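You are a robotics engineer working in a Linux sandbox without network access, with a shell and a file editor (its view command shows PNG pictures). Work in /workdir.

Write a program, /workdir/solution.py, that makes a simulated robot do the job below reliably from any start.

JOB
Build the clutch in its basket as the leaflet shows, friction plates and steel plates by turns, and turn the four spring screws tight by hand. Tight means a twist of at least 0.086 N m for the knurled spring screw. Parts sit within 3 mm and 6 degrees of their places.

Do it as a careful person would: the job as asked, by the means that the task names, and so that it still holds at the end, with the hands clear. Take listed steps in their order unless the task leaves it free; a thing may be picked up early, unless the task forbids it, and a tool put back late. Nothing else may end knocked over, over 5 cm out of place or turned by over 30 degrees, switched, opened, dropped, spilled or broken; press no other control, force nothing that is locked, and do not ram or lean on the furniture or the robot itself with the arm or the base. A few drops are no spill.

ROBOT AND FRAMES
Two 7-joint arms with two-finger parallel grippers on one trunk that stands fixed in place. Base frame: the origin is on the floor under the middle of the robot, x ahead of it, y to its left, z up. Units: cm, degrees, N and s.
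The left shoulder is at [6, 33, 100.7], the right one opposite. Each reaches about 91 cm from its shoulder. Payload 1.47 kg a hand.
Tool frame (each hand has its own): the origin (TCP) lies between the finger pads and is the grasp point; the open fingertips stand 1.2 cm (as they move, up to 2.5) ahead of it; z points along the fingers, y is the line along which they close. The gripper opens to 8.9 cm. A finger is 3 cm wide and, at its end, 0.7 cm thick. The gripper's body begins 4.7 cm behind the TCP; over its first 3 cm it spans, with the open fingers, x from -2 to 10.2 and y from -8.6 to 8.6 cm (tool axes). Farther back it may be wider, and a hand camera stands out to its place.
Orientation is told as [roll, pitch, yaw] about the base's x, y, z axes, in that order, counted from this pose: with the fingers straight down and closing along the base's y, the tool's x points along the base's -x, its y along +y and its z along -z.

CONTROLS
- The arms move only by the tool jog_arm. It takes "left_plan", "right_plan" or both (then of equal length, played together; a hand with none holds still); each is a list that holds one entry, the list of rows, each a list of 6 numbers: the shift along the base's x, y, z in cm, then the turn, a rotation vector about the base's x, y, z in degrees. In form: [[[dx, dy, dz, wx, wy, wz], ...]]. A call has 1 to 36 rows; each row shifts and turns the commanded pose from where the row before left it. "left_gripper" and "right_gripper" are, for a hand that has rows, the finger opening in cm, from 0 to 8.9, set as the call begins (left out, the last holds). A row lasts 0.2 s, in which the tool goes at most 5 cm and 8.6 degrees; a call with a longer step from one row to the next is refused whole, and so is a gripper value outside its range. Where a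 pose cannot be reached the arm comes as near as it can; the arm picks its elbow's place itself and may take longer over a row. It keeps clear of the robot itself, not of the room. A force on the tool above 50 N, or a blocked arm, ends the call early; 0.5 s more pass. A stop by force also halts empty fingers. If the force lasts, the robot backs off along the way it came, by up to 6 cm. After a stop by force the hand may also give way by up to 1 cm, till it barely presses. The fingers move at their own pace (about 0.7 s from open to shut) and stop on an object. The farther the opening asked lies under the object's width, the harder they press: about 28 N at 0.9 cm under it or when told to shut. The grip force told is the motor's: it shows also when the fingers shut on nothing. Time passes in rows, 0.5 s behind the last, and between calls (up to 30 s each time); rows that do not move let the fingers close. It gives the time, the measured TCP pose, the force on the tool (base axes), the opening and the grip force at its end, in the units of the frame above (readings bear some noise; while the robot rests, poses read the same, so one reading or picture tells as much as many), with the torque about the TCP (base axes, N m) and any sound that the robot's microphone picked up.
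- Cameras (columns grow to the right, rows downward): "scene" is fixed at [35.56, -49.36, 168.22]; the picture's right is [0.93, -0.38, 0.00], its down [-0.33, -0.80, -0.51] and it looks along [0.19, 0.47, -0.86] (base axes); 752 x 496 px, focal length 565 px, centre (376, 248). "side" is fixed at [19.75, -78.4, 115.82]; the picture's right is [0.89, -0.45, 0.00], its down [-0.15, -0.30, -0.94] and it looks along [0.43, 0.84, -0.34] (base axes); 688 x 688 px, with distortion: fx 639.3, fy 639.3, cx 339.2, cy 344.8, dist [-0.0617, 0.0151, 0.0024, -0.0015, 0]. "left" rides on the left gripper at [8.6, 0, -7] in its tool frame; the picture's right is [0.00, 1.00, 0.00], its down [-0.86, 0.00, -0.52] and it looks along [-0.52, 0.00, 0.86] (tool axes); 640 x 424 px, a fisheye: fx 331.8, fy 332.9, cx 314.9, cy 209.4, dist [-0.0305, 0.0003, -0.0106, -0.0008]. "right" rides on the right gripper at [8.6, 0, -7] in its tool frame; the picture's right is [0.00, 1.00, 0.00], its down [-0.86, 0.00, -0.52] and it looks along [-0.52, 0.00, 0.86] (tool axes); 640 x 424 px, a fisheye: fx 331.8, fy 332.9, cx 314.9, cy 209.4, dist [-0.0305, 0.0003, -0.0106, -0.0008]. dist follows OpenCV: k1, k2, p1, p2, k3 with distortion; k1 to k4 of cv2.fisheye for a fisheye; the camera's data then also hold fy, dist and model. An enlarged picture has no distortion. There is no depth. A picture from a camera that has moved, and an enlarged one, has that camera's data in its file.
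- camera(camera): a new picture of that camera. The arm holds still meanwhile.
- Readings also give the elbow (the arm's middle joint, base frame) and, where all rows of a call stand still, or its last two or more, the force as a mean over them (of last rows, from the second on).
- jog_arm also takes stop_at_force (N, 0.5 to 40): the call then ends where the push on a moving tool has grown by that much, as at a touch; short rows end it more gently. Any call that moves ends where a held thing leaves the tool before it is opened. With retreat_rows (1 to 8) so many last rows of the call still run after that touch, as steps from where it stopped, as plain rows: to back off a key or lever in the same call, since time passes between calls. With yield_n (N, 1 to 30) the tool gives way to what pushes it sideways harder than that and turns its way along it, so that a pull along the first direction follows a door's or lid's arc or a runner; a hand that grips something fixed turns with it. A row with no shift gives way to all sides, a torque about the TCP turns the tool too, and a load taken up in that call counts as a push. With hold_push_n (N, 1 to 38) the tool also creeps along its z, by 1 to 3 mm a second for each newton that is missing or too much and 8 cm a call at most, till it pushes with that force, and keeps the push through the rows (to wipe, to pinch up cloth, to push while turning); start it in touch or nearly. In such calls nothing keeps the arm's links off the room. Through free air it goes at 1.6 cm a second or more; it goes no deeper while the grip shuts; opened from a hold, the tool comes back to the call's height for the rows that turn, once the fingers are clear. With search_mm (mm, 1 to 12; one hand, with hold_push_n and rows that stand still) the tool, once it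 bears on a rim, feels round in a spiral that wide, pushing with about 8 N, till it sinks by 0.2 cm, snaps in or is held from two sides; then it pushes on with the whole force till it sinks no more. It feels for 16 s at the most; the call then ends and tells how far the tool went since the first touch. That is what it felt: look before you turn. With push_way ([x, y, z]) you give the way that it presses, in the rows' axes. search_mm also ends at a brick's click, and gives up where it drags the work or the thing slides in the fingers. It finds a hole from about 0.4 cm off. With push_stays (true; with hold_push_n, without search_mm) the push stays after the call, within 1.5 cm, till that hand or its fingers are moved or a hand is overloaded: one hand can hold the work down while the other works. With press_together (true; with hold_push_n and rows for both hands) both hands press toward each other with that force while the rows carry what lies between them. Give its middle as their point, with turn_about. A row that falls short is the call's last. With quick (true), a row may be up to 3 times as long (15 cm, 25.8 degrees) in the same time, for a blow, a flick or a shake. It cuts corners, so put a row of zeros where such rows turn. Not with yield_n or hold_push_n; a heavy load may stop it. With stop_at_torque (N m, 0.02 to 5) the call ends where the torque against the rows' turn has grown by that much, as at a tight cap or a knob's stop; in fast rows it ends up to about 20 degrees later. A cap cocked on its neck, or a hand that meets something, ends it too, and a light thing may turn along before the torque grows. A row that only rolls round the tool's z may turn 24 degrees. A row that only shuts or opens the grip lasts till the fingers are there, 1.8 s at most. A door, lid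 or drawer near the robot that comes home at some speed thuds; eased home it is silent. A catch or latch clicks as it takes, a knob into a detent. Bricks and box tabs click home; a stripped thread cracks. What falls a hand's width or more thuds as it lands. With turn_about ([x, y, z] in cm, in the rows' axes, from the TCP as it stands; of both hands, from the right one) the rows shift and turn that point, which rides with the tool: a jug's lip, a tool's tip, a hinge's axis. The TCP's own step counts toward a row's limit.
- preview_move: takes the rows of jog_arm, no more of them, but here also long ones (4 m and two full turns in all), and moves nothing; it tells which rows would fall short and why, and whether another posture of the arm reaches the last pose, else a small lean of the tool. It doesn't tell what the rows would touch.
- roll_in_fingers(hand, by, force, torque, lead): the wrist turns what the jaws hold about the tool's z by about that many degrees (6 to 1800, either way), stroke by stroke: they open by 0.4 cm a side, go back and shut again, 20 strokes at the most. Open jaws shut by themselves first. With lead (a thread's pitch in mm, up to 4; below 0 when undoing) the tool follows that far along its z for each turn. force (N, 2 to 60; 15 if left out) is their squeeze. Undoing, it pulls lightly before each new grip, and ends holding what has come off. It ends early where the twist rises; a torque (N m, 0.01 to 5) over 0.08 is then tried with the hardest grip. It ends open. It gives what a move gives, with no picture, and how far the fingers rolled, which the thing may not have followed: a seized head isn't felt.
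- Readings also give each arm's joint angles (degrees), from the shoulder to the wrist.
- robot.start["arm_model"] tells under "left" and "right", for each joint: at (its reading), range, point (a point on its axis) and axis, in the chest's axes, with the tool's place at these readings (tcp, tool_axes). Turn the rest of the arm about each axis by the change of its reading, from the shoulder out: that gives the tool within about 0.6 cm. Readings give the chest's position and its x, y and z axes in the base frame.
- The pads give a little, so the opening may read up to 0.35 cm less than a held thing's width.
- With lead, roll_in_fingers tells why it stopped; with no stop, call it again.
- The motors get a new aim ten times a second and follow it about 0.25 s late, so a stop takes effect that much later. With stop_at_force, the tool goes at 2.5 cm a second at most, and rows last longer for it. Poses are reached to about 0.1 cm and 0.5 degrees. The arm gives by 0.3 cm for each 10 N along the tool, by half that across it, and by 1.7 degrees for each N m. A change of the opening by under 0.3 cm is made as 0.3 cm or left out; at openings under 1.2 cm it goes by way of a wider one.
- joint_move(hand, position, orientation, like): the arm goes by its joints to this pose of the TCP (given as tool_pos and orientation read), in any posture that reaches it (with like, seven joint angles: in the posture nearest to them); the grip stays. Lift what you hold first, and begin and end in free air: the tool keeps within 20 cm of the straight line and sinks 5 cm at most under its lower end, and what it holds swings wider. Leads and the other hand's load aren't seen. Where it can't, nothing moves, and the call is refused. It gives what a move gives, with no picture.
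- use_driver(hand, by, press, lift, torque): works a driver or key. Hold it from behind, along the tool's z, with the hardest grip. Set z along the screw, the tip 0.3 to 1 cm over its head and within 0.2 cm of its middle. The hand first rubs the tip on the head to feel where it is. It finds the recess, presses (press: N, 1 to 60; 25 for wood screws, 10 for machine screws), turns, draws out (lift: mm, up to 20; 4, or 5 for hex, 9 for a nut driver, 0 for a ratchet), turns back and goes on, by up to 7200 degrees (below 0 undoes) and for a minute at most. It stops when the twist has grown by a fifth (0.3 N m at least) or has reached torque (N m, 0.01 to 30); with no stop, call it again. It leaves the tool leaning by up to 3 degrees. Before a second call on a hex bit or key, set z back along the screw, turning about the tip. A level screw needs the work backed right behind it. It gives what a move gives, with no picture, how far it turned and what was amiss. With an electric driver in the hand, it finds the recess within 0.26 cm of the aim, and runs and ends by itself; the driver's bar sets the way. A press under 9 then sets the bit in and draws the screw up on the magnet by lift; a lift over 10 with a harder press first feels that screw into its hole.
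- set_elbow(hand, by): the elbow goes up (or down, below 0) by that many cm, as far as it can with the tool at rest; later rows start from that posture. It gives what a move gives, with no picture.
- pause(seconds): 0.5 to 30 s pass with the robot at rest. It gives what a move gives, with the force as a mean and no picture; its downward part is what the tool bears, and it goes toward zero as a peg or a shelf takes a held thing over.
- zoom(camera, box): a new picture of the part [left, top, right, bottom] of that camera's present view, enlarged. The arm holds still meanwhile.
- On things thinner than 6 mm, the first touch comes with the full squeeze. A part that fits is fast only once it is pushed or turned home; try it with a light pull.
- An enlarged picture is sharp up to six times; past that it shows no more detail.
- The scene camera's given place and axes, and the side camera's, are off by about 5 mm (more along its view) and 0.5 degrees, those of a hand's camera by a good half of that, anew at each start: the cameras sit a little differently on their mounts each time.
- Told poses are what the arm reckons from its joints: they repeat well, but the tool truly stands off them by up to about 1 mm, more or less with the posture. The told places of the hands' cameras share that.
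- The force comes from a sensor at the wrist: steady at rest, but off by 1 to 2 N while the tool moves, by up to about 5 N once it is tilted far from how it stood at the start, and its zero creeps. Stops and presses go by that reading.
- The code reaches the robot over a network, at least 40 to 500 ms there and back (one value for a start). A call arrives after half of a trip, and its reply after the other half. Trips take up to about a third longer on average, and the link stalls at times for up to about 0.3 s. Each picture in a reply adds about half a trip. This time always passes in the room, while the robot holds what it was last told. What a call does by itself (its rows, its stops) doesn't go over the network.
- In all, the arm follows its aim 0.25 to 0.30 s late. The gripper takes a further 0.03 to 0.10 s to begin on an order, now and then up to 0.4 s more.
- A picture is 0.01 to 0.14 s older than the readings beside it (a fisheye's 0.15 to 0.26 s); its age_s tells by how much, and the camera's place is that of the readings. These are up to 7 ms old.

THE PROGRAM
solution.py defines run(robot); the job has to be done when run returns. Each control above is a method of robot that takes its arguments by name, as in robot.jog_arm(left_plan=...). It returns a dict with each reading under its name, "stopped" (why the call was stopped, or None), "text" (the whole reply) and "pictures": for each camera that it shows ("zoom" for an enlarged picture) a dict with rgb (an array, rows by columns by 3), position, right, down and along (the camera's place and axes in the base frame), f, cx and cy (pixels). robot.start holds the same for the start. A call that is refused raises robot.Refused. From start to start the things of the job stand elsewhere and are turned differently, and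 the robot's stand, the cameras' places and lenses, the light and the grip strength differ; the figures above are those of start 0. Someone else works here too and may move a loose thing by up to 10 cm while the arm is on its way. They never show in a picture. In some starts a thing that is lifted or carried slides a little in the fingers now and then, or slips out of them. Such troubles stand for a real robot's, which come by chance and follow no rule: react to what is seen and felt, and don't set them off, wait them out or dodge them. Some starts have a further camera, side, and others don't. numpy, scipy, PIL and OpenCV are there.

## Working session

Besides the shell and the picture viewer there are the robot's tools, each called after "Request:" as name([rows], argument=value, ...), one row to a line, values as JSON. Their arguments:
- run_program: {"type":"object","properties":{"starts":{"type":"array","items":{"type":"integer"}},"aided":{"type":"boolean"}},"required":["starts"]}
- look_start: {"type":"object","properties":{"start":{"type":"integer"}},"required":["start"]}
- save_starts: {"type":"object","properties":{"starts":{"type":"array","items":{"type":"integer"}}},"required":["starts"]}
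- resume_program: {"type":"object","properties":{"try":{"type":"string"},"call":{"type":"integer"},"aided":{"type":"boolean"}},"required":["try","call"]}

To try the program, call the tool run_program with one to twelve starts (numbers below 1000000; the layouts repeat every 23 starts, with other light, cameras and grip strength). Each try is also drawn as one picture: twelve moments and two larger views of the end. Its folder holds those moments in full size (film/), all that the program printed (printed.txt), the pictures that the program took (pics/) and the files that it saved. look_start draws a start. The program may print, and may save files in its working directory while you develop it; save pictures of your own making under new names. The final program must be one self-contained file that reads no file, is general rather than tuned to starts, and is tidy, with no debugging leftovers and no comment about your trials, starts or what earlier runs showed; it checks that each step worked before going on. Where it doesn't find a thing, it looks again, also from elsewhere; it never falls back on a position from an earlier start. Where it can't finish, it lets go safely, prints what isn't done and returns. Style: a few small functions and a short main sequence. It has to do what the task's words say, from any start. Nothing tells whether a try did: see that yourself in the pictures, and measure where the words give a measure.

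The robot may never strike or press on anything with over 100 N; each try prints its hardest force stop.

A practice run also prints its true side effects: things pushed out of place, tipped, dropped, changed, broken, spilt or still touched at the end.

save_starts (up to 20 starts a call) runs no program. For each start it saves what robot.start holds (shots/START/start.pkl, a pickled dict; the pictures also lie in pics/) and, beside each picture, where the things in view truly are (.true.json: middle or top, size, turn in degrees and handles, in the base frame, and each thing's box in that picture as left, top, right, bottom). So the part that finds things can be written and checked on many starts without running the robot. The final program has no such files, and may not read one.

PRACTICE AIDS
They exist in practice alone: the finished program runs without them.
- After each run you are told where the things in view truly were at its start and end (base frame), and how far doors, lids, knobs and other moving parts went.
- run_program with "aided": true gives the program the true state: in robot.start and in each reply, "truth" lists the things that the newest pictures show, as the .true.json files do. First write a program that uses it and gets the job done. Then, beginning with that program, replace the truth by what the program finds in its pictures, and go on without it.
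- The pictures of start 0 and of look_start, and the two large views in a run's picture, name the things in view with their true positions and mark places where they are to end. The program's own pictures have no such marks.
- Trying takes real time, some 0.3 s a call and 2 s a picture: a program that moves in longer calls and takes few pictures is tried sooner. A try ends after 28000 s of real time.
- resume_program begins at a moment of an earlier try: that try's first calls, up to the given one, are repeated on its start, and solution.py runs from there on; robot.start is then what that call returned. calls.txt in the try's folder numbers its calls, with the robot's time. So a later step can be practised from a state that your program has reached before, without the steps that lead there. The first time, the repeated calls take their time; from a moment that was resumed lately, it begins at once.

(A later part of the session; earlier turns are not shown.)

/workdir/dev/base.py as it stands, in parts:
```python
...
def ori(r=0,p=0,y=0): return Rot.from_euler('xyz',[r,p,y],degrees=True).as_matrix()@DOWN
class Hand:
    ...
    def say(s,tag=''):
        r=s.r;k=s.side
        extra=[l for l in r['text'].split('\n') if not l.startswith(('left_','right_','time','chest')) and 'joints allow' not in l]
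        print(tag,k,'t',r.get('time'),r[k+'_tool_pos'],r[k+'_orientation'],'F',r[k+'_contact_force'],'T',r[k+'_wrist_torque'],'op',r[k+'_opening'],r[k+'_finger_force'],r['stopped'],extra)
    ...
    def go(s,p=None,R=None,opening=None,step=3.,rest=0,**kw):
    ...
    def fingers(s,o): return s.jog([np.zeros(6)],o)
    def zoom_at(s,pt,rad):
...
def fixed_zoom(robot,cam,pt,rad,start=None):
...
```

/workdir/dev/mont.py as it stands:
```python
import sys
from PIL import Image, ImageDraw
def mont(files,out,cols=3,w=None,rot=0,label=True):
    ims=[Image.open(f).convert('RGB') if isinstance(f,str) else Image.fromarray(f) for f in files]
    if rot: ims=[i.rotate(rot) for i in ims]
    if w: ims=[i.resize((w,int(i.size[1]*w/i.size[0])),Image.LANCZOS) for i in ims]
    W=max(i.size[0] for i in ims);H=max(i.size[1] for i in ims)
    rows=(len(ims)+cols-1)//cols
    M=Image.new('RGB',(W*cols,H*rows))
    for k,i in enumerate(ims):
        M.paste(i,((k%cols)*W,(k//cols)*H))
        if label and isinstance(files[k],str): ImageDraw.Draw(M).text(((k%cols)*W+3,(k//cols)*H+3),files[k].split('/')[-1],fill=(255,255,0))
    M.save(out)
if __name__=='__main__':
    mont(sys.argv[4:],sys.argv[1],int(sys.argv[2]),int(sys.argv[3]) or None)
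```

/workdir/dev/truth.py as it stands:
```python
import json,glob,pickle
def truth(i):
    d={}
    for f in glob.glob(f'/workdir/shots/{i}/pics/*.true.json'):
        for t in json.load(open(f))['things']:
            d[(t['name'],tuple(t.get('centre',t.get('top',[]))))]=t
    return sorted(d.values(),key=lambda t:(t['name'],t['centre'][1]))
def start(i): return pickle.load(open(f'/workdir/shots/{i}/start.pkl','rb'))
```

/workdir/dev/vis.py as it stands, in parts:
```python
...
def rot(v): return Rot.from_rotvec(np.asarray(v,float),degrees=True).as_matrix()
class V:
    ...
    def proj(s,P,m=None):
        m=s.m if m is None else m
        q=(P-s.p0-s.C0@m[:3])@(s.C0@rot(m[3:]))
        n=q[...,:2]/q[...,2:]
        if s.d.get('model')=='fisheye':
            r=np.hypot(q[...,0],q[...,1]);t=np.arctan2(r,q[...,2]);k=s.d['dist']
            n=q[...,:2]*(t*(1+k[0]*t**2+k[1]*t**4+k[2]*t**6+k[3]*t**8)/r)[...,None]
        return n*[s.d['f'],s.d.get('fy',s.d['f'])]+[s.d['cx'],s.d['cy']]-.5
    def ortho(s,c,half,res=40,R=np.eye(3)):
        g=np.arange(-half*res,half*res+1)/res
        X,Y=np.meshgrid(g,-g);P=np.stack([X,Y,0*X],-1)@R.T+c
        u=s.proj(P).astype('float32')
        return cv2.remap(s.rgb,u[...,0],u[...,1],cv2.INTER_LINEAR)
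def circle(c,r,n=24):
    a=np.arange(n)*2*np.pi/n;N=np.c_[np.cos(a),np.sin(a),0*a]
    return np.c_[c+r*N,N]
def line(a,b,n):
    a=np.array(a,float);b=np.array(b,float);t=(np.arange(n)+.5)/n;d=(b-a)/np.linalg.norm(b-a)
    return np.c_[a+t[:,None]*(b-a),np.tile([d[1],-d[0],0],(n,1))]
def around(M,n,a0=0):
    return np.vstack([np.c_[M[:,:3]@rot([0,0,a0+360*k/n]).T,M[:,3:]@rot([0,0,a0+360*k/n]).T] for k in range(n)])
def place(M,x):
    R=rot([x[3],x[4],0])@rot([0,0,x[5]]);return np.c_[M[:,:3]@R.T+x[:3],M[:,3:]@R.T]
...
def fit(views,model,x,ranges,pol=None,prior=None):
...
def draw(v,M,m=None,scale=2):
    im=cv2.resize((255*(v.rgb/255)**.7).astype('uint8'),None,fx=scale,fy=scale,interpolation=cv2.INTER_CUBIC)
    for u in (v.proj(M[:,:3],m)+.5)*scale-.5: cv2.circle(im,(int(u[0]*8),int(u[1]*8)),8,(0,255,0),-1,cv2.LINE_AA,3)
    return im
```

View /tmp/a.png

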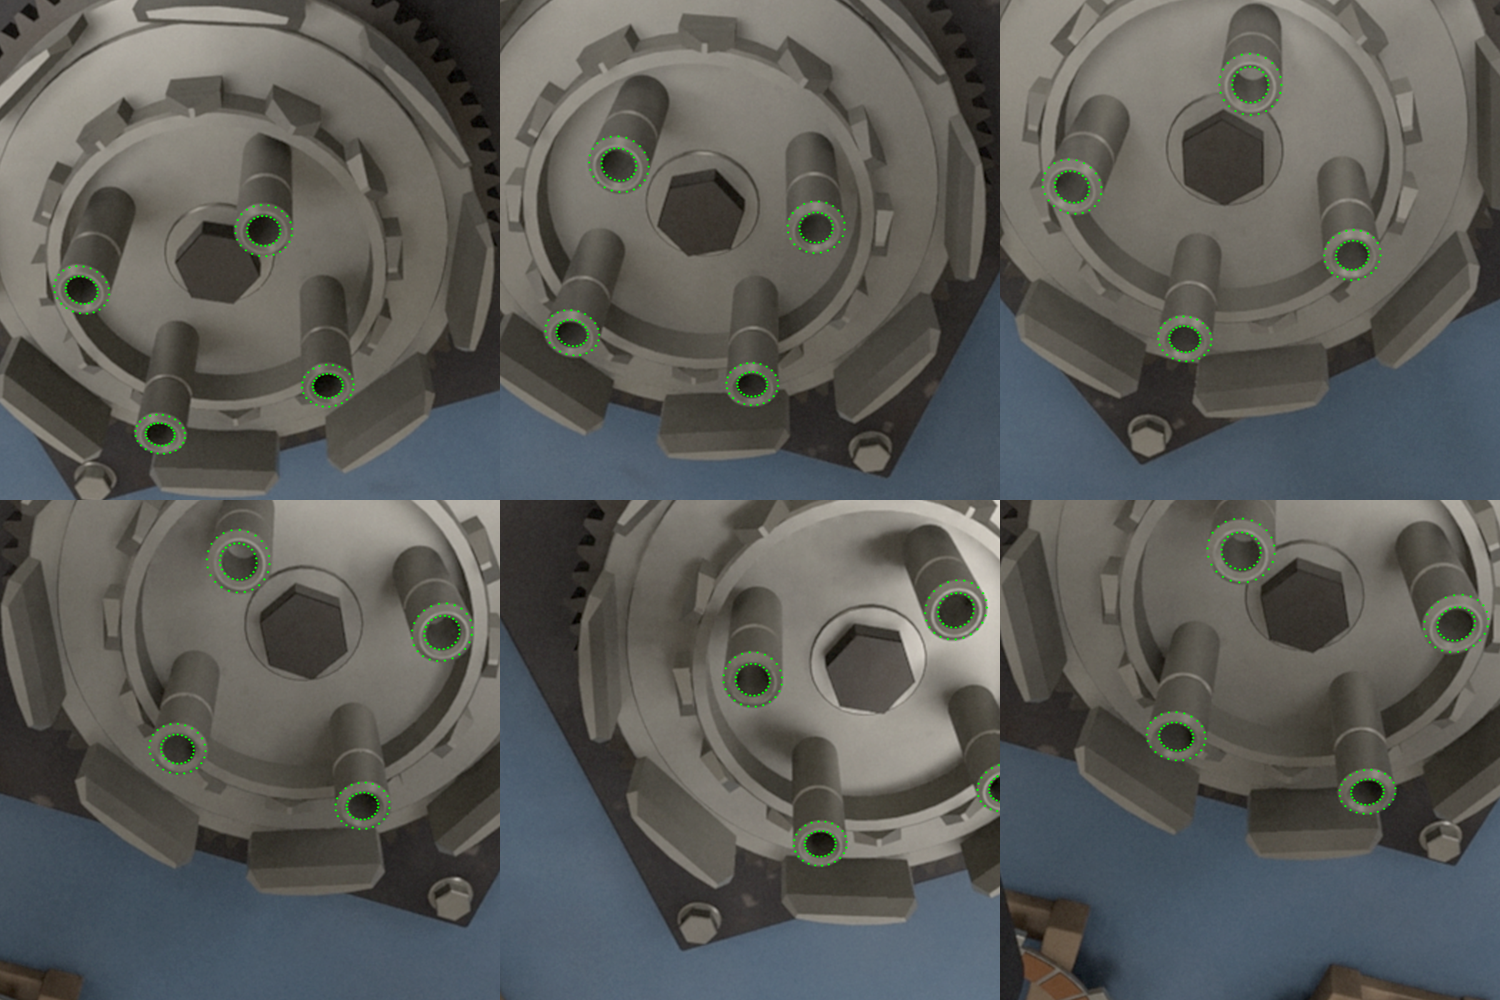

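```bash
cd /workdir/dev; cat > m2.py <<'E'
from vis import *
from mont import mont
np.set_printoptions(precision=3,suppress=True,linewidth=150)
Z=sorted(glob.glob('/workdir/runs/005_start0/pics/*zoom.png'))[-8:]
vs=[V(z) for z in Z]
mL=np.array([-0.176,-0.132,-0.313,-0.203,-0.33,0.082])
for v in vs: v.m=mL
c=np.array([64.013,4.131,0])
# edge strength of circles over (r,z)
rs=np.arange(.8,7,.02);zs=np.arange(74,81,.02)
a=np.linspace(0,2*np.pi,120,endpoint=False)
S=np.zeros((len(zs),len(rs)))
for v in vs:
    g=cv2.GaussianBlur(np.log(v.rgb.mean(2)+10).astype('float32'),(0,0),.8)
    for i,z in enumerate(zs):
        P=np.stack([c[0]+np.outer(np.cos(a),rs),c[1]+np.outer(np.sin(a),rs),np.full((120,len(rs)),z)],-1)
        u=v.proj(P).astype('float32');I=cv2.remap(g,u[...,0],u[...,1],cv2.INTER_LINEAR)
        S[i]+=np.minimum(abs(np.gradient(I,axis=1)),.05).mean(0)
from scipy.ndimage import maximum_filter
pk=np.argwhere((S==maximum_filter(S,(21,5))))
pk=sorted(pk,key=lambda p:-S[tuple(p)])[:16]
for i,j in pk: print('r %.2f z %.2f s %.3f'%(rs[j],zs[i],S[i,j]))
def model(x): return place(around(line([x[4],-8,0],[x[4],8,0],30),4),[*x[:3],0,0,x[3]]),mL
print('base',fit(vs,model,np.array([64,4.1,74.8,0,8.5]),[1,.6,.3,.2]))
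ims=[np.median([v.ortho([c[0],c[1],z],7) for v in vs[:7]],0).astype('uint8') for z in (77.,78.3,79.2)]
Z=sorted(glob.glob('/workdir/runs/006_start0/pics/*zoom.png'))[7:]
W=[V(z) for z in Z]
def steel(x): return place(np.vstack([circle(np.zeros(3),x[4],72),around(np.vstack([circle(np.zeros(3),x[5],72)[2:5],line([x[6],-.2,0],[x[6],.2,0],3),line([4.05,x[7],0],[4.3,x[7],0],2),line([4.05,-x[7],0],[4.3,-x[7],0],2)]),12)]),[x[0],x[1],75.6,0,0,x[3]]),np.zeros(6)
for w in W[:2]:
    x=fit([w],steel,np.array([53.5,-17.6,75.6,-80,5.45,4.35,3.95,.3]),[.6,.3,.2,.1]);print('steel',x)
ims.append(draw(w,*steel(x),1))
def fric(x): return place(np.vstack([circle(np.zeros(3),x[5],72),around(np.vstack([circle(np.zeros(3),x[4],72)[2:8],line([x[6],-.4,0],[x[6],.4,0],3),line([5.6,x[7],0],[6,x[7],0],2),line([5.6,-x[7],0],[6,-x[7],0],2)]),8)]),[x[0],x[1],x[2],0,0,x[3]]),mL
x=fit(W[2:4],fric,np.array([54,25.2,75.7,-90,5.45,4.35,6.05,.6]),[.4,.3,.2,.1]);print('fric',x)
ims.append(draw(W[2],*fric(x),1))
def red(x): return place(np.vstack([circle(np.zeros(3),x[6],72),around(circle(np.array([x[7],0,0]),x[8]),4,45),circle(np.array([0,0,x[9]]),x[10])]),x[:6]),mL
x=np.array([65.3,47.3,75.6,-5,-7,125,5.45,2.67,.65,1.4,.9])
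x=fit(W[4:7],red,x,[.6,.4,.3,.2,.1]);print('red',x)
ims.append(draw(W[5],*red(x),1))
mont(ims,'/tmp/a.png',3,561)
E
python3 m2.py
```

```text
r 0.88 z 78.54 s 0.345
r 3.76 z 78.80 s 0.339
r 1.30 z 77.84 s 0.338
r 3.50 z 78.80 s 0.331
r 5.28 z 77.66 s 0.318
r 1.22 z 77.82 s 0.317
r 6.02 z 79.44 s 0.278
r 3.54 z 77.58 s 0.255
r 5.80 z 79.46 s 0.241
r 3.72 z 78.42 s 0.234
r 6.04 z 77.18 s 0.215
r 6.00 z 76.66 s 0.210
r 5.58 z 77.30 s 0.208
r 3.72 z 77.24 s 0.208
r 4.22 z 77.78 s 0.206
r 3.88 z 78.08 s 0.203
median res px 0.5705214429758209
base [64.006  4.116 74.76   0.024  8.394]
median res px 0.20304995348454097
steel [    53.56     -17.889 -11349.058    -79.777      5.302      4.227      3.885      0.314]
median res px 0.18290445291078894
steel [  53.192  -17.65  1755.167  -79.78     5.304    4.228    3.882    0.315]
median res px 0.5687447580919303
fric [ 53.993  25.272  75.694 -89.792   5.427   4.277   5.981   0.589]
median res px 0.48745959243810216
red [ 65.291  47.372  75.721  -5.937  -7.457 125.465   5.302   2.671   0.596   1.255   0.894]
```

View /tmp/a.png

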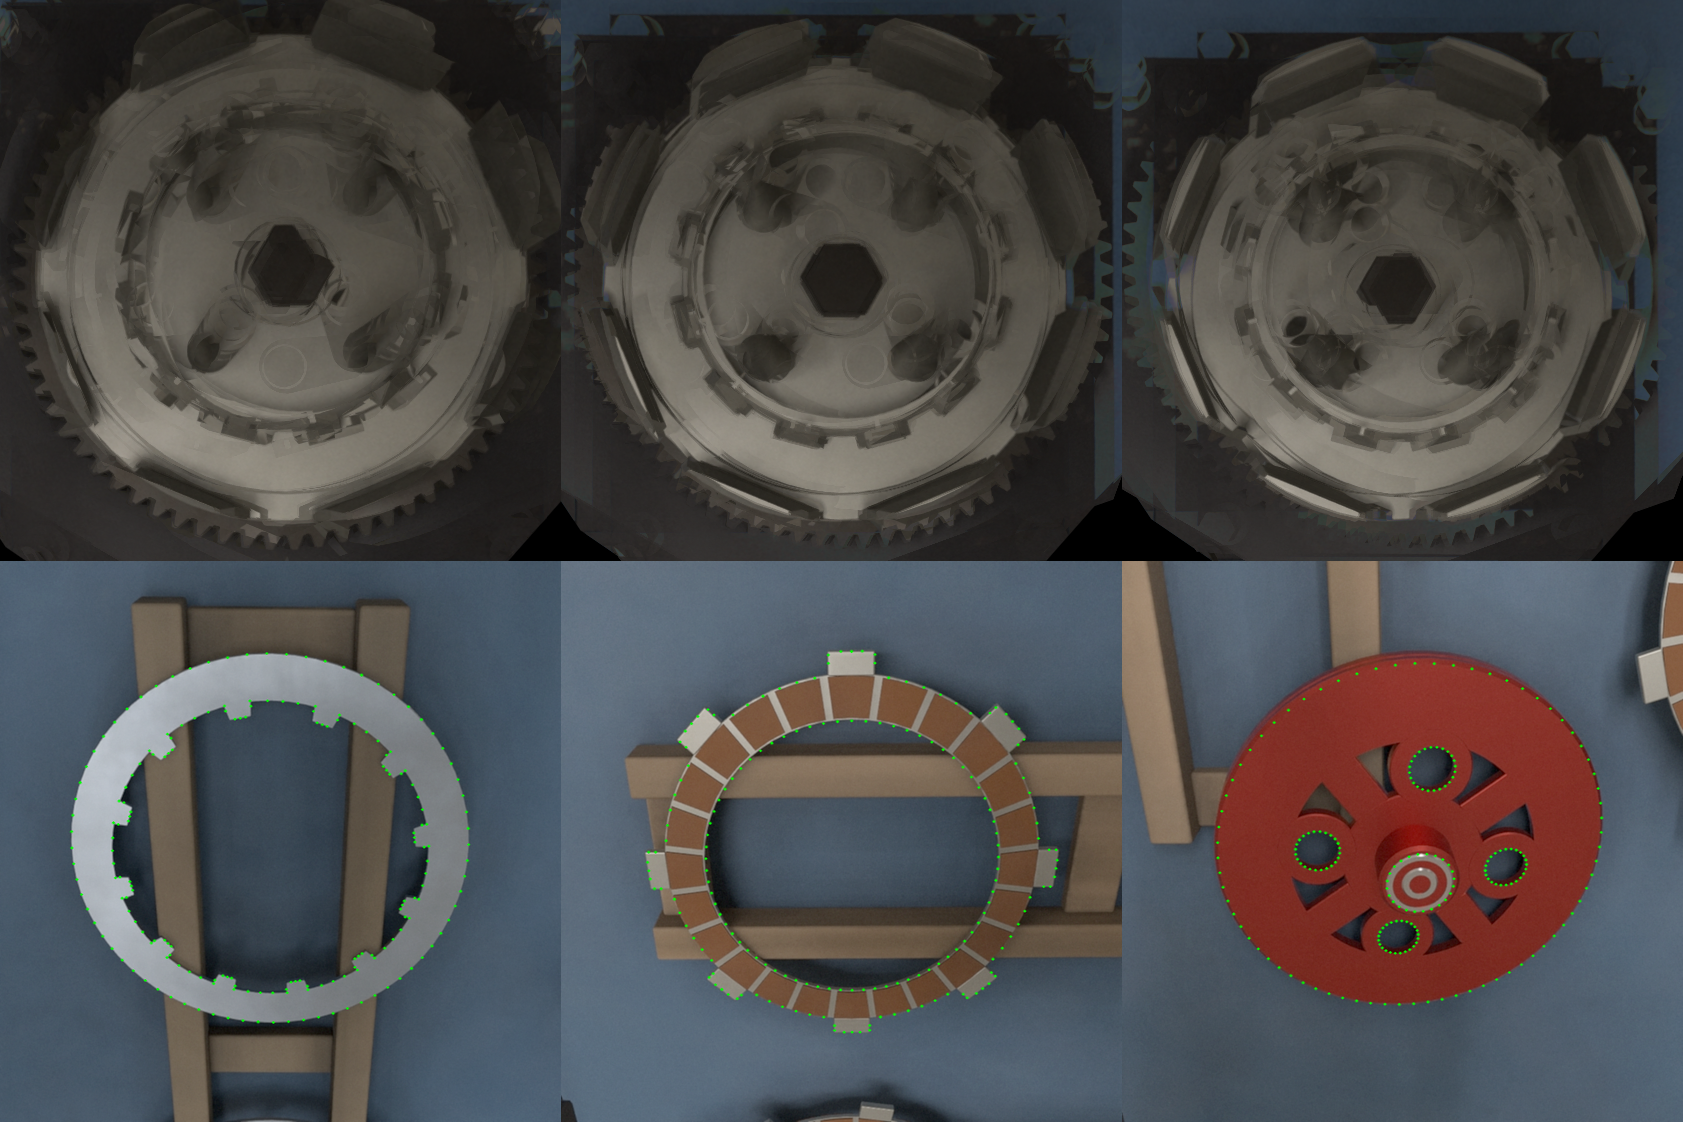

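```bash
cd /workdir
cat > dev/e2.py <<'E'
def tip(o): return -2.95+np.sqrt(5.47**2-(o/2-.9)**2)
B=np.array([64.01,4.13,0]);Z=np.array([0,0,1.])
def u(a): return np.array([np.cos(np.radians(a)),np.sin(np.radians(a)),0])
def inside(robot,H,c,ang,n,yaw,w):
    c=np.array([*c,0.]);per=360/n
    H.go(c+Z*90,ori(0,0,yaw),opening=w-.8)
    H.go(c+Z*(75.1+tip(w)),ori(0,0,yaw),rest=2);H.say('down')
    H.fingers(w+.9);H.say('spread')
    H.go(c+Z*86,ori(0,0,yaw),rest=2);H.say('lift')
    robot.camera(camera=H.side)
    d=-((ang+per/2)%per-per/2)
    H.go(B+Z*86,ori(0,0,yaw+d),rest=2);H.go(B+Z*83,ori(0,0,yaw+d),rest=2);H.say('over')
    H.go(B+Z*(78.9+tip(w-.4)),ori(0,0,yaw+d),step=.2,stop_at_force=4);H.say('in')
    fixed_zoom(robot,'side',B+Z*79,9)
    H.fingers(w-.4);H.say('rel')
    H.go(B+Z*90,rest=2)
    H.zoom_at(B+Z*79,7.5)
    H.go(c+Z*92,ori())
def wall(robot,H,c,ang,n,yaw,r):
    c=np.array([*c,0.]);per=360/n
    g=c+u(yaw+90)*r
    H.go(g+Z*90,ori(0,0,yaw),opening=2.4)
    H.go(g+Z*(75.15+2.5),ori(0,0,yaw),rest=2);H.say('down')
    H.fingers(0);H.say('shut')
    H.go(g+Z*86,ori(0,0,yaw),rest=2);H.say('lift')
    robot.camera(camera=H.side)
    d=-((ang+per/2)%per-per/2);b=B+u(yaw+d+90)*r
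    H.go(b+Z*86,ori(0,0,yaw+d),rest=2);H.go(b+Z*83.5,ori(0,0,yaw+d),rest=2);H.say('over')
    H.go(b+Z*(79.5+2.5),ori(0,0,yaw+d),step=.2,stop_at_force=4);H.say('in')
    fixed_zoom(robot,'side',B+Z*79,9)
    H.fingers(2.);H.say('rel')
    H.go(b+Z*90,rest=2)
    H.zoom_at(B+Z*79,7.5)
    H.go(c+Z*92,ori())
def run(robot):
    L=Hand(robot,'left');R=Hand(robot,'right')
    inside(robot,L,[53.99,25.27],-89.8,8,0,6.6)
    inside(robot,R,[53.5,-17.6],-79.8,12,7,6.3)
    wall(robot,L,[54,40.65],-72,8,85.5,4.68)
    wall(robot,R,[53.4,-32.6],-58,12,-88,-4.6)
    inside(robot,L,[69.5,25.25],-54,8,-5,6.6)
    T=rot([-5.94,-7.46,0]);c=np.array([65.29,47.37,75.72]);n=T@Z
    G=T@ori(0,0,35.47);p=c+n*(2.52+.2)
    L.go(p+n*8,G,opening=3.2);L.go(p,G,rest=2);L.fingers(0);L.say('red')
    L.go(p+Z*8,G,step=1);L.say('lift');robot.camera(camera='left')
    L.go(B+Z*87,ori(),rest=2);L.go(B+Z*85.5,ori(),rest=2);L.say('over')
    fixed_zoom(robot,'side',B+Z*79,9)
    L.go(B+Z*81.5,ori(),step=.2,stop_at_force=5);L.say('in')
    fixed_zoom(robot,'side',B+Z*79,9)
E
cat dev/base.py dev/e2.py > solution.py
```

```text
(no output)
```

Request:
run_program(starts=[0], aided=true)

```text
start 0: the program ran to its end; ended at 124 s after 75 calls; force stops 0; side effects: cl pressure is still touched; picture: runs/007_start0/film.png
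truly, at the start (base frame, cm): brown friction plate middle [54.0, 25.2, 75.5], turned -90.0 degrees; plain steel plate middle [53.5, -17.6, 75.5], turned -80.0 degrees; brown friction plate middle [54.0, 40.6, 75.5], turned -72.0 degrees; plain steel plate middle [53.4, -32.6, 75.5], turned -58.0 degrees; brown friction plate middle [69.5, 25.2, 75.5], turned -54.0 degrees; red pressure plate middle [65.3, 47.3, 75.9], turned 125.0 degrees; clutch spring middle [50.9, -2.7, 75.1], turned -34.0 degrees; clutch spring middle [64.1, -22.2, 75.1], turned 165.0 degrees; clutch spring middle [66.3, -27.8, 75.1], turned 68.0 degrees; clutch spring middle [63.6, -33.6, 75.1], turned -62.0 degrees; knurled spring screw middle [64.0, -9.2, 75.0], turned 67.0 degrees; knurled spring screw middle [74.3, -19.3, 76.0], turned -89.0 degrees; knurled spring screw middle [82.6, -24.8, 75.0], turned 51.0 degrees; knurled spring screw middle [84.9, -20.3, 75.0], turned -17.0 degrees; wooden plate rest middle [53.4, -25.1, 74.7], turned -91.0 degrees; wooden plate rest middle [54.0, 32.9, 74.7], turned -90.0 degrees
truly, at the end (base frame, cm): brown friction plate middle [64.0, 4.0, 77.7], turned -90.0 degrees; plain steel plate middle [64.7, -0.7, 79.4], turned -96.0 degrees; brown friction plate middle [64.0, 4.1, 79.4], turned -90.0 degrees; plain steel plate middle [51.5, -32.1, 75.5], turned -53.0 degrees; brown friction plate middle [64.0, 4.1, 79.7], turned -45.0 degrees; red pressure plate middle [64.0, 4.0, 81.0], turned 90.0 degrees; clutch spring middle [50.9, -2.7, 75.1], turned -34.0 degrees; clutch spring middle [64.1, -22.2, 75.1], turned 165.0 degrees; clutch spring middle [66.3, -27.8, 75.1], turned 68.0 degrees; clutch spring middle [63.6, -33.6, 75.1], turned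 -62.0 degrees; knurled spring screw middle [64.0, -9.2, 75.0], turned 67.0 degrees; knurled spring screw middle [74.3, -19.3, 76.0], turned -89.0 degrees; knurled spring screw middle [82.6, -24.8, 75.0], turned 51.0 degrees; knurled spring screw middle [84.9, -20.3, 75.0], turned -17.0 degrees; wooden plate rest middle [53.2, -25.1, 74.7], turned -92.0 degrees; leaflet middle [89.1, 6.4, 87.3], turned -89.0 degrees
77.88] [0.1, 0.0, -88.1] F [-0.2, -1.2, 6.1] T [0.04, -0.11, 0.02] op 2.39 0.2 None []
shut right t 72.0 [48.85, -32.7, 77.61] [-0.3, 0.1, -88.1] F [-0.3, -0.3, -0.1] T [0.04, -0.04, 0.0] op 0.0 21.5 None []
lift right t 73.7 [48.73, -32.8, 86.04] [0.0, 0.1, -88.1] F [-0.2, -0.2, -0.2] T [0.03, -0.03, -0.01] op 0.0 21.4 None []
over right t 78.9 [59.45, 4.14, 83.48] [0.1, -0.1, -90.1] F [-0.2, -0.2, -0.1] T [0.04, -0.04, 0.0] op 0.0 21.9 None []
in right t 81.3 [59.44, 4.16, 82.34] [-0.4, 0.0, -89.6] F [-0.3, -0.3, 0.3] T [0.06, -0.03, 0.0] op 0.0 21.3 stopped in row 8 (right hand): the force on the tool changed by as much as was asked; the commanded pose now lies on the row's line, as far along as the tool got ["stopped in row 8 (right hand): the force on the tool changed by as much as was asked; the commanded pose now lies on the row's line, as far along as the tool got"]
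rel right t 82.8 [59.27, 4.35, 82.42] [-0.1, 0.1, -89.7] F [-1.9, 1.6, 0.2] T [0.1, 0.04, 0.0] op 2.01 0.1 None []
down left t 92.0 [69.47, 25.22, 77.06] [-0.1, 0.0, -5.0] F [-0.1, -0.4, 0.1] T [0.06, 0.0, 0.01] op 5.85 0.1 None []
spread left t 93.1 [69.47, 25.21, 77.06] [-0.1, 0.0, -5.1] F [-0.2, -0.4, -0.1] T [0.06, -0.02, 0.01] op 7.6 0.1 None []
lift left t 94.8 [69.44, 25.21, 86.02] [-0.1, -0.1, -5.0] F [0.0, -0.1, -0.4] T [0.03, 0.0, 0.0] op 7.6 0.0 None []
over left t 99.2 [64.01, 4.18, 82.99] [-0.1, 0.2, 4.1] F [-0.1, -0.4, -0.4] T [0.06, -0.01, 0.01] op 7.6 0.1 None []
in left t 102.1 [64.01, 4.21, 80.96] [-0.4, -0.3, 4.1] F [-0.3, -0.5, -0.3] T [0.05, -0.02, 0.01] op 7.56 0.0 None []
rel left t 103.5 [64.03, 4.14, 81.18] [-0.5, -0.4, 4.1] F [-0.4, -0.9, 2.4] T [-0.02, -0.02, -0.02] op 6.23 0.0 None []
red left t 113.0 [64.97, 47.58, 78.41] [-9.1, -2.7, 35.7] F [0.0, -0.2, 0.2] T [0.03, 0.0, 0.0] op 2.2 28.1 None []
lift left t 115.3 [64.92, 47.71, 86.44] [-9.0, -2.7, 35.7] F [0.0, -0.3, -1.4] T [0.07, 0.0, 0.01] op 2.2 27.9 None []
over left t 121.1 [64.02, 4.14, 85.49] [-0.2, 0.1, 0.0] F [-0.1, -0.5, -1.4] T [0.06, -0.02, 0.0] op 2.2 27.8 None []
in left t 124.0 [64.05, 4.07, 84.03] [-0.3, 0.1, 0.0] F [-0.6, 0.1, 0.3] T [-0.09, -0.05, 0.01] op 2.2 28.2 stopped in row 10 (left hand): the force on the tool changed by as much as was asked; the commanded pose now lies on the row's line, as far along as the tool got ["stopped in row 10 (left hand): the force on the tool changed by as much as was asked; the commanded pose now lies on the row's line, as far along as the tool got"]
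```

```bash
cd /workdir; cut -c1-150 runs/007_start0/printed.txt | head -19; Z=($(ls runs/007_start0/pics/*zoom.png)); C=($(ls runs/007_start0/pics/*_{left,right}.png | sort | tail -n +3)); python3 dev/mont.py /tmp/a.png 4 400 ${C[0]} ${Z[@]:0:2} ${C[1]} ${Z[@]:2:2} ${C[2]} ${C[3]}
```

```text
down left t 4.8 [53.92, 25.23, 77.0] [0.1, 0.0, 0.0] F [0.1, 0.0, 0.2] T [0.0, 0.02, 0.0] op 5.81 0.0 None []
spread left t 5.9 [53.92, 25.23, 76.99] [0.1, 0.0, 0.0] F [0.1, 0.1, -0.1] T [-0.01, 0.02, 0.0] op 7.45 0.0 None []
lift left t 7.8 [53.97, 25.32, 86.0] [0.0, 0.0, 0.0] F [-0.1, -0.3, -0.4] T [0.05, -0.01, 0.0] op 7.45 0.0 None []
over left t 12.2 [64.01, 4.15, 83.01] [0.0, -0.1, -0.5] F [0.0, -0.5, -0.2] T [0.08, 0.0, 0.0] op 7.45 0.0 None []
in left t 15.1 [64.04, 4.26, 80.85] [-0.4, 0.2, 0.0] F [0.1, 0.0, -0.3] T [0.0, 0.01, 0.0] op 7.45 0.1 None []
rel left t 16.4 [64.12, 4.26, 81.14] [-0.1, -0.1, 0.2] F [-0.8, 2.1, 3.9] T [0.21, 0.06, 0.01] op 6.23 1.8 None []
down right t 25.5 [53.49, -17.59, 77.16] [0.3, -0.1, 7.3] F [0.1, 0.0, 0.1] T [0.0, 0.0, 0.0] op 5.47 0.1 None []
spread right t 26.6 [53.49, -17.61, 77.14] [0.3, -0.1, 7.3] F [0.0, 0.1, -0.4] T [0.0, -0.01, 0.0] op 7.14 0.1 None []
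lift right t 28.3 [53.52, -17.53, 85.99] [-0.1, 0.0, 6.8] F [-0.1, -0.1, -0.8] T [0.01, -0.01, 0.0] op 7.14 0.1 None []
over right t 32.1 [62.9, 1.75, 85.83] [0.0, -0.2, -2.1] F [0.1, -0.1, -0.5] T [0.01, 0.02, 0.0] op 7.14 0.0 None ['right hand out of reach, approached
in right t 38.6 [64.32, 1.76, 82.52] [1.5, -0.5, -5.7] F [0.9, -0.8, 2.8] T [0.15, 0.0, -0.01] op 7.26 0.2 stopped in row 28 (right hand): the force o
rel right t 40.1 [64.27, 1.87, 82.82] [1.6, -0.5, -5.5] F [-0.7, -0.5, 6.1] T [0.26, -0.01, 0.02] op 6.0 1.1 None []
down left t 48.7 [49.48, 41.0, 77.86] [-0.2, 0.1, 85.3] F [-0.1, -1.1, 5.7] T [0.02, -0.06, -0.01] op 2.36 0.2 None []
shut left t 49.8 [49.64, 40.98, 77.91] [-0.2, -0.1, 85.3] F [2.0, -0.6, 5.3] T [-0.05, -0.06, 0.0] op 1.37 28.1 None []
lift left t 51.5 [49.09, 41.08, 85.74] [0.1, -0.1, 85.8] F [0.2, 0.0, -0.3] T [0.01, 0.04, 0.0] op 1.37 28.0 None []
over left t 56.7 [59.69, 5.95, 83.57] [0.0, 0.1, 67.4] F [0.0, 0.0, -0.1] T [0.0, 0.01, -0.01] op 1.37 27.8 None []
in left t 58.5 [59.67, 5.82, 82.99] [0.0, 0.2, 67.4] F [0.0, -1.4, 0.3] T [0.0, 0.07, -0.03] op 1.37 28.0 stopped in row 6 (left hand): the force on t
rel left t 59.9 [59.63, 5.82, 83.05] [0.0, -0.2, 67.3] F [-2.3, -2.0, 1.3] T [0.06, 0.01, -0.02] op 2.01 0.0 None []
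down right t 70.7 [48.9, -32.72, 77.88] [0.1, 0.0, -88.1] F [-0.2, -1.2, 6.1] T [0.04, -0.11, 0.02] op 2.39 0.2 None []
```

View /tmp/a.png

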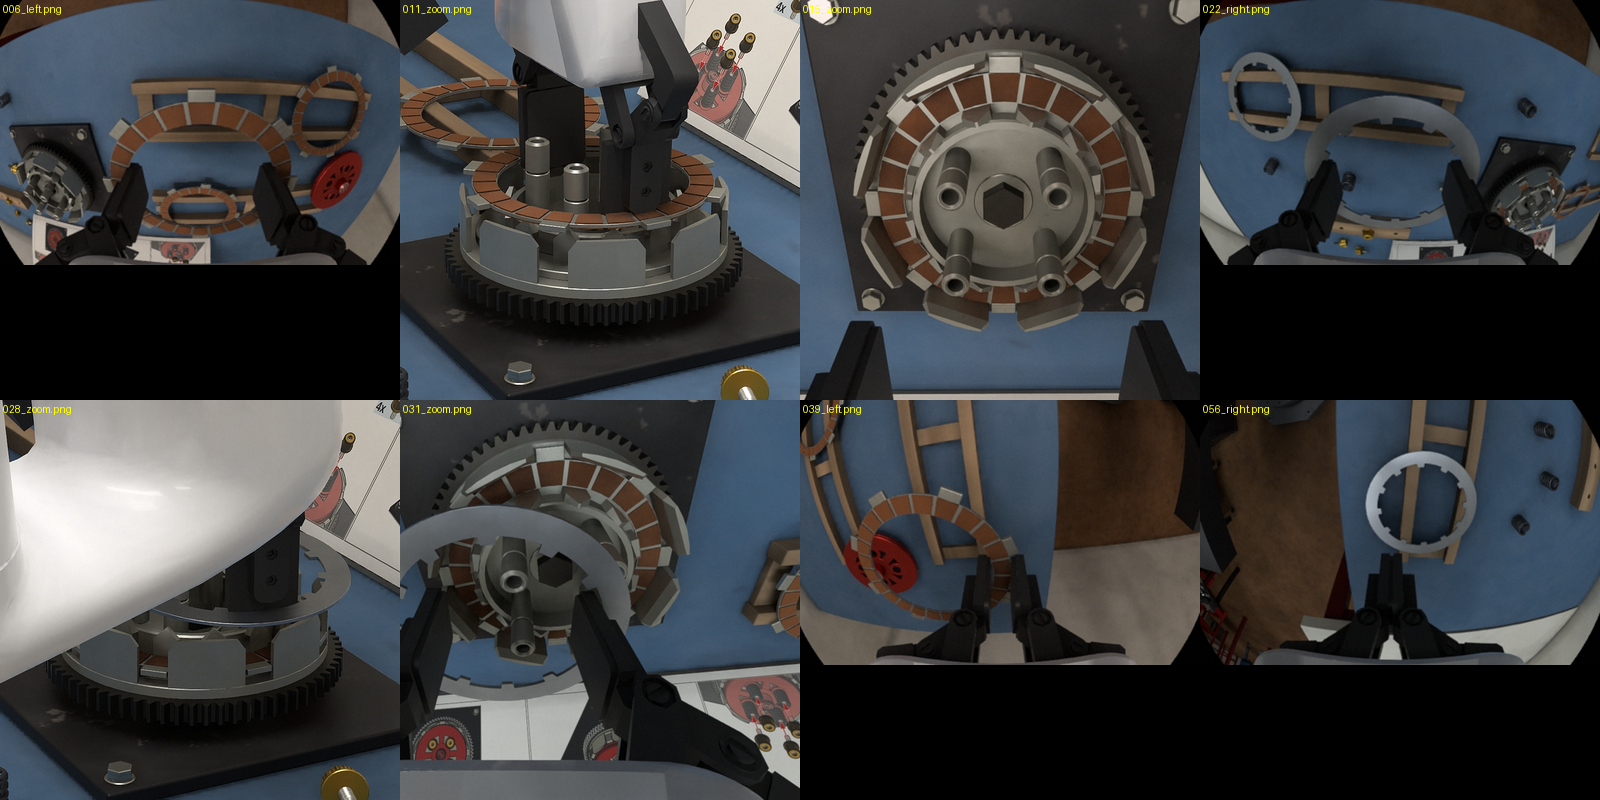

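```bash
cd /workdir; grep "out of reach" runs/007_start0/printed.txt | cut -c100-500
```

```text
7.14 0.0 None ['right hand out of reach, approached as far as the arm can: row 1 (row 1: joint 1 at its end (1 is at the shoulder); short by 1.9 cm and 1.0 degrees)']
```

View /workdir/runs/007_start0/film.png

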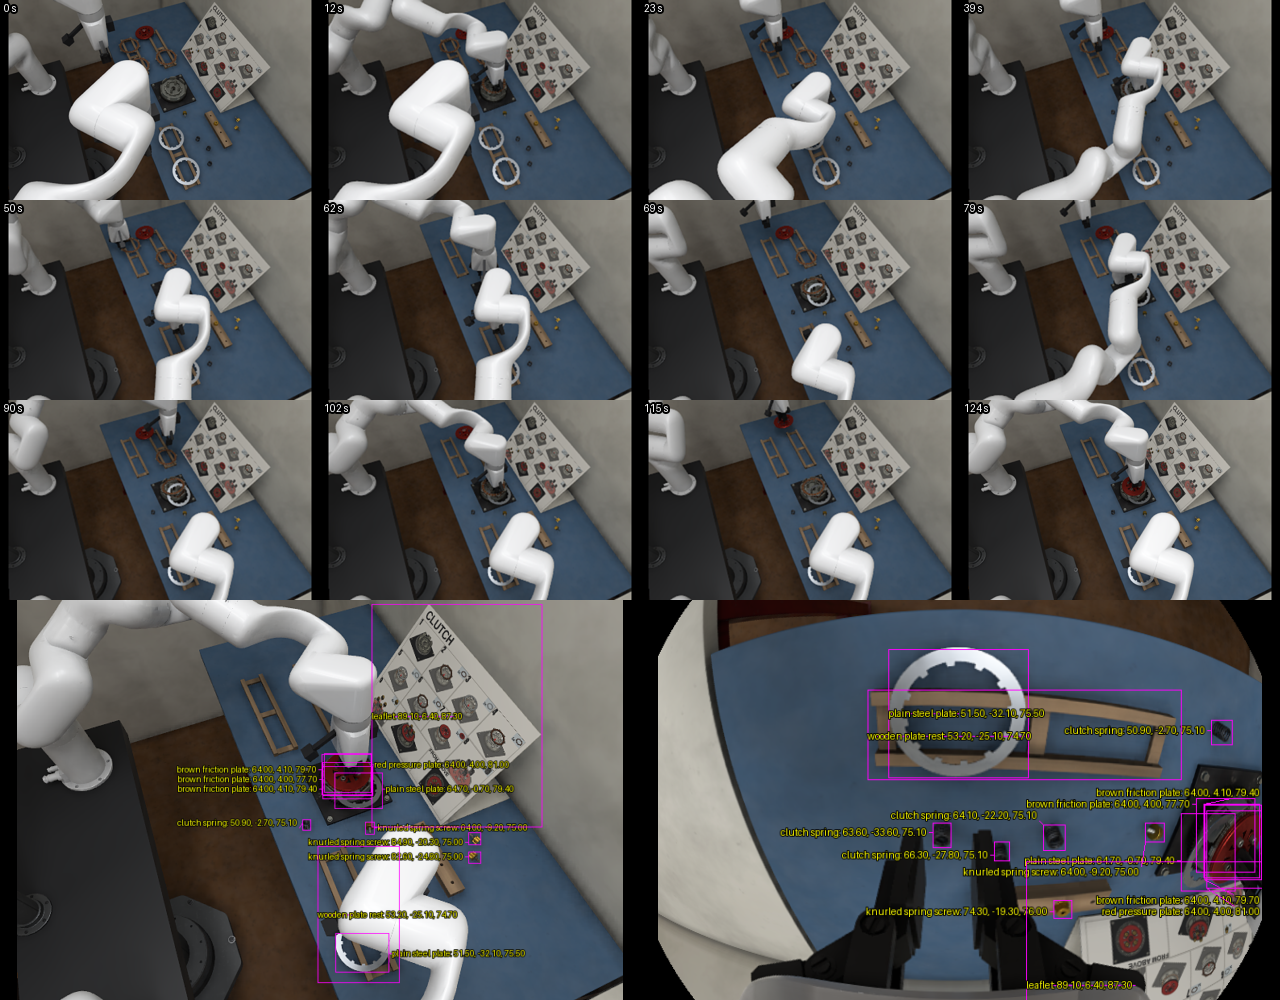

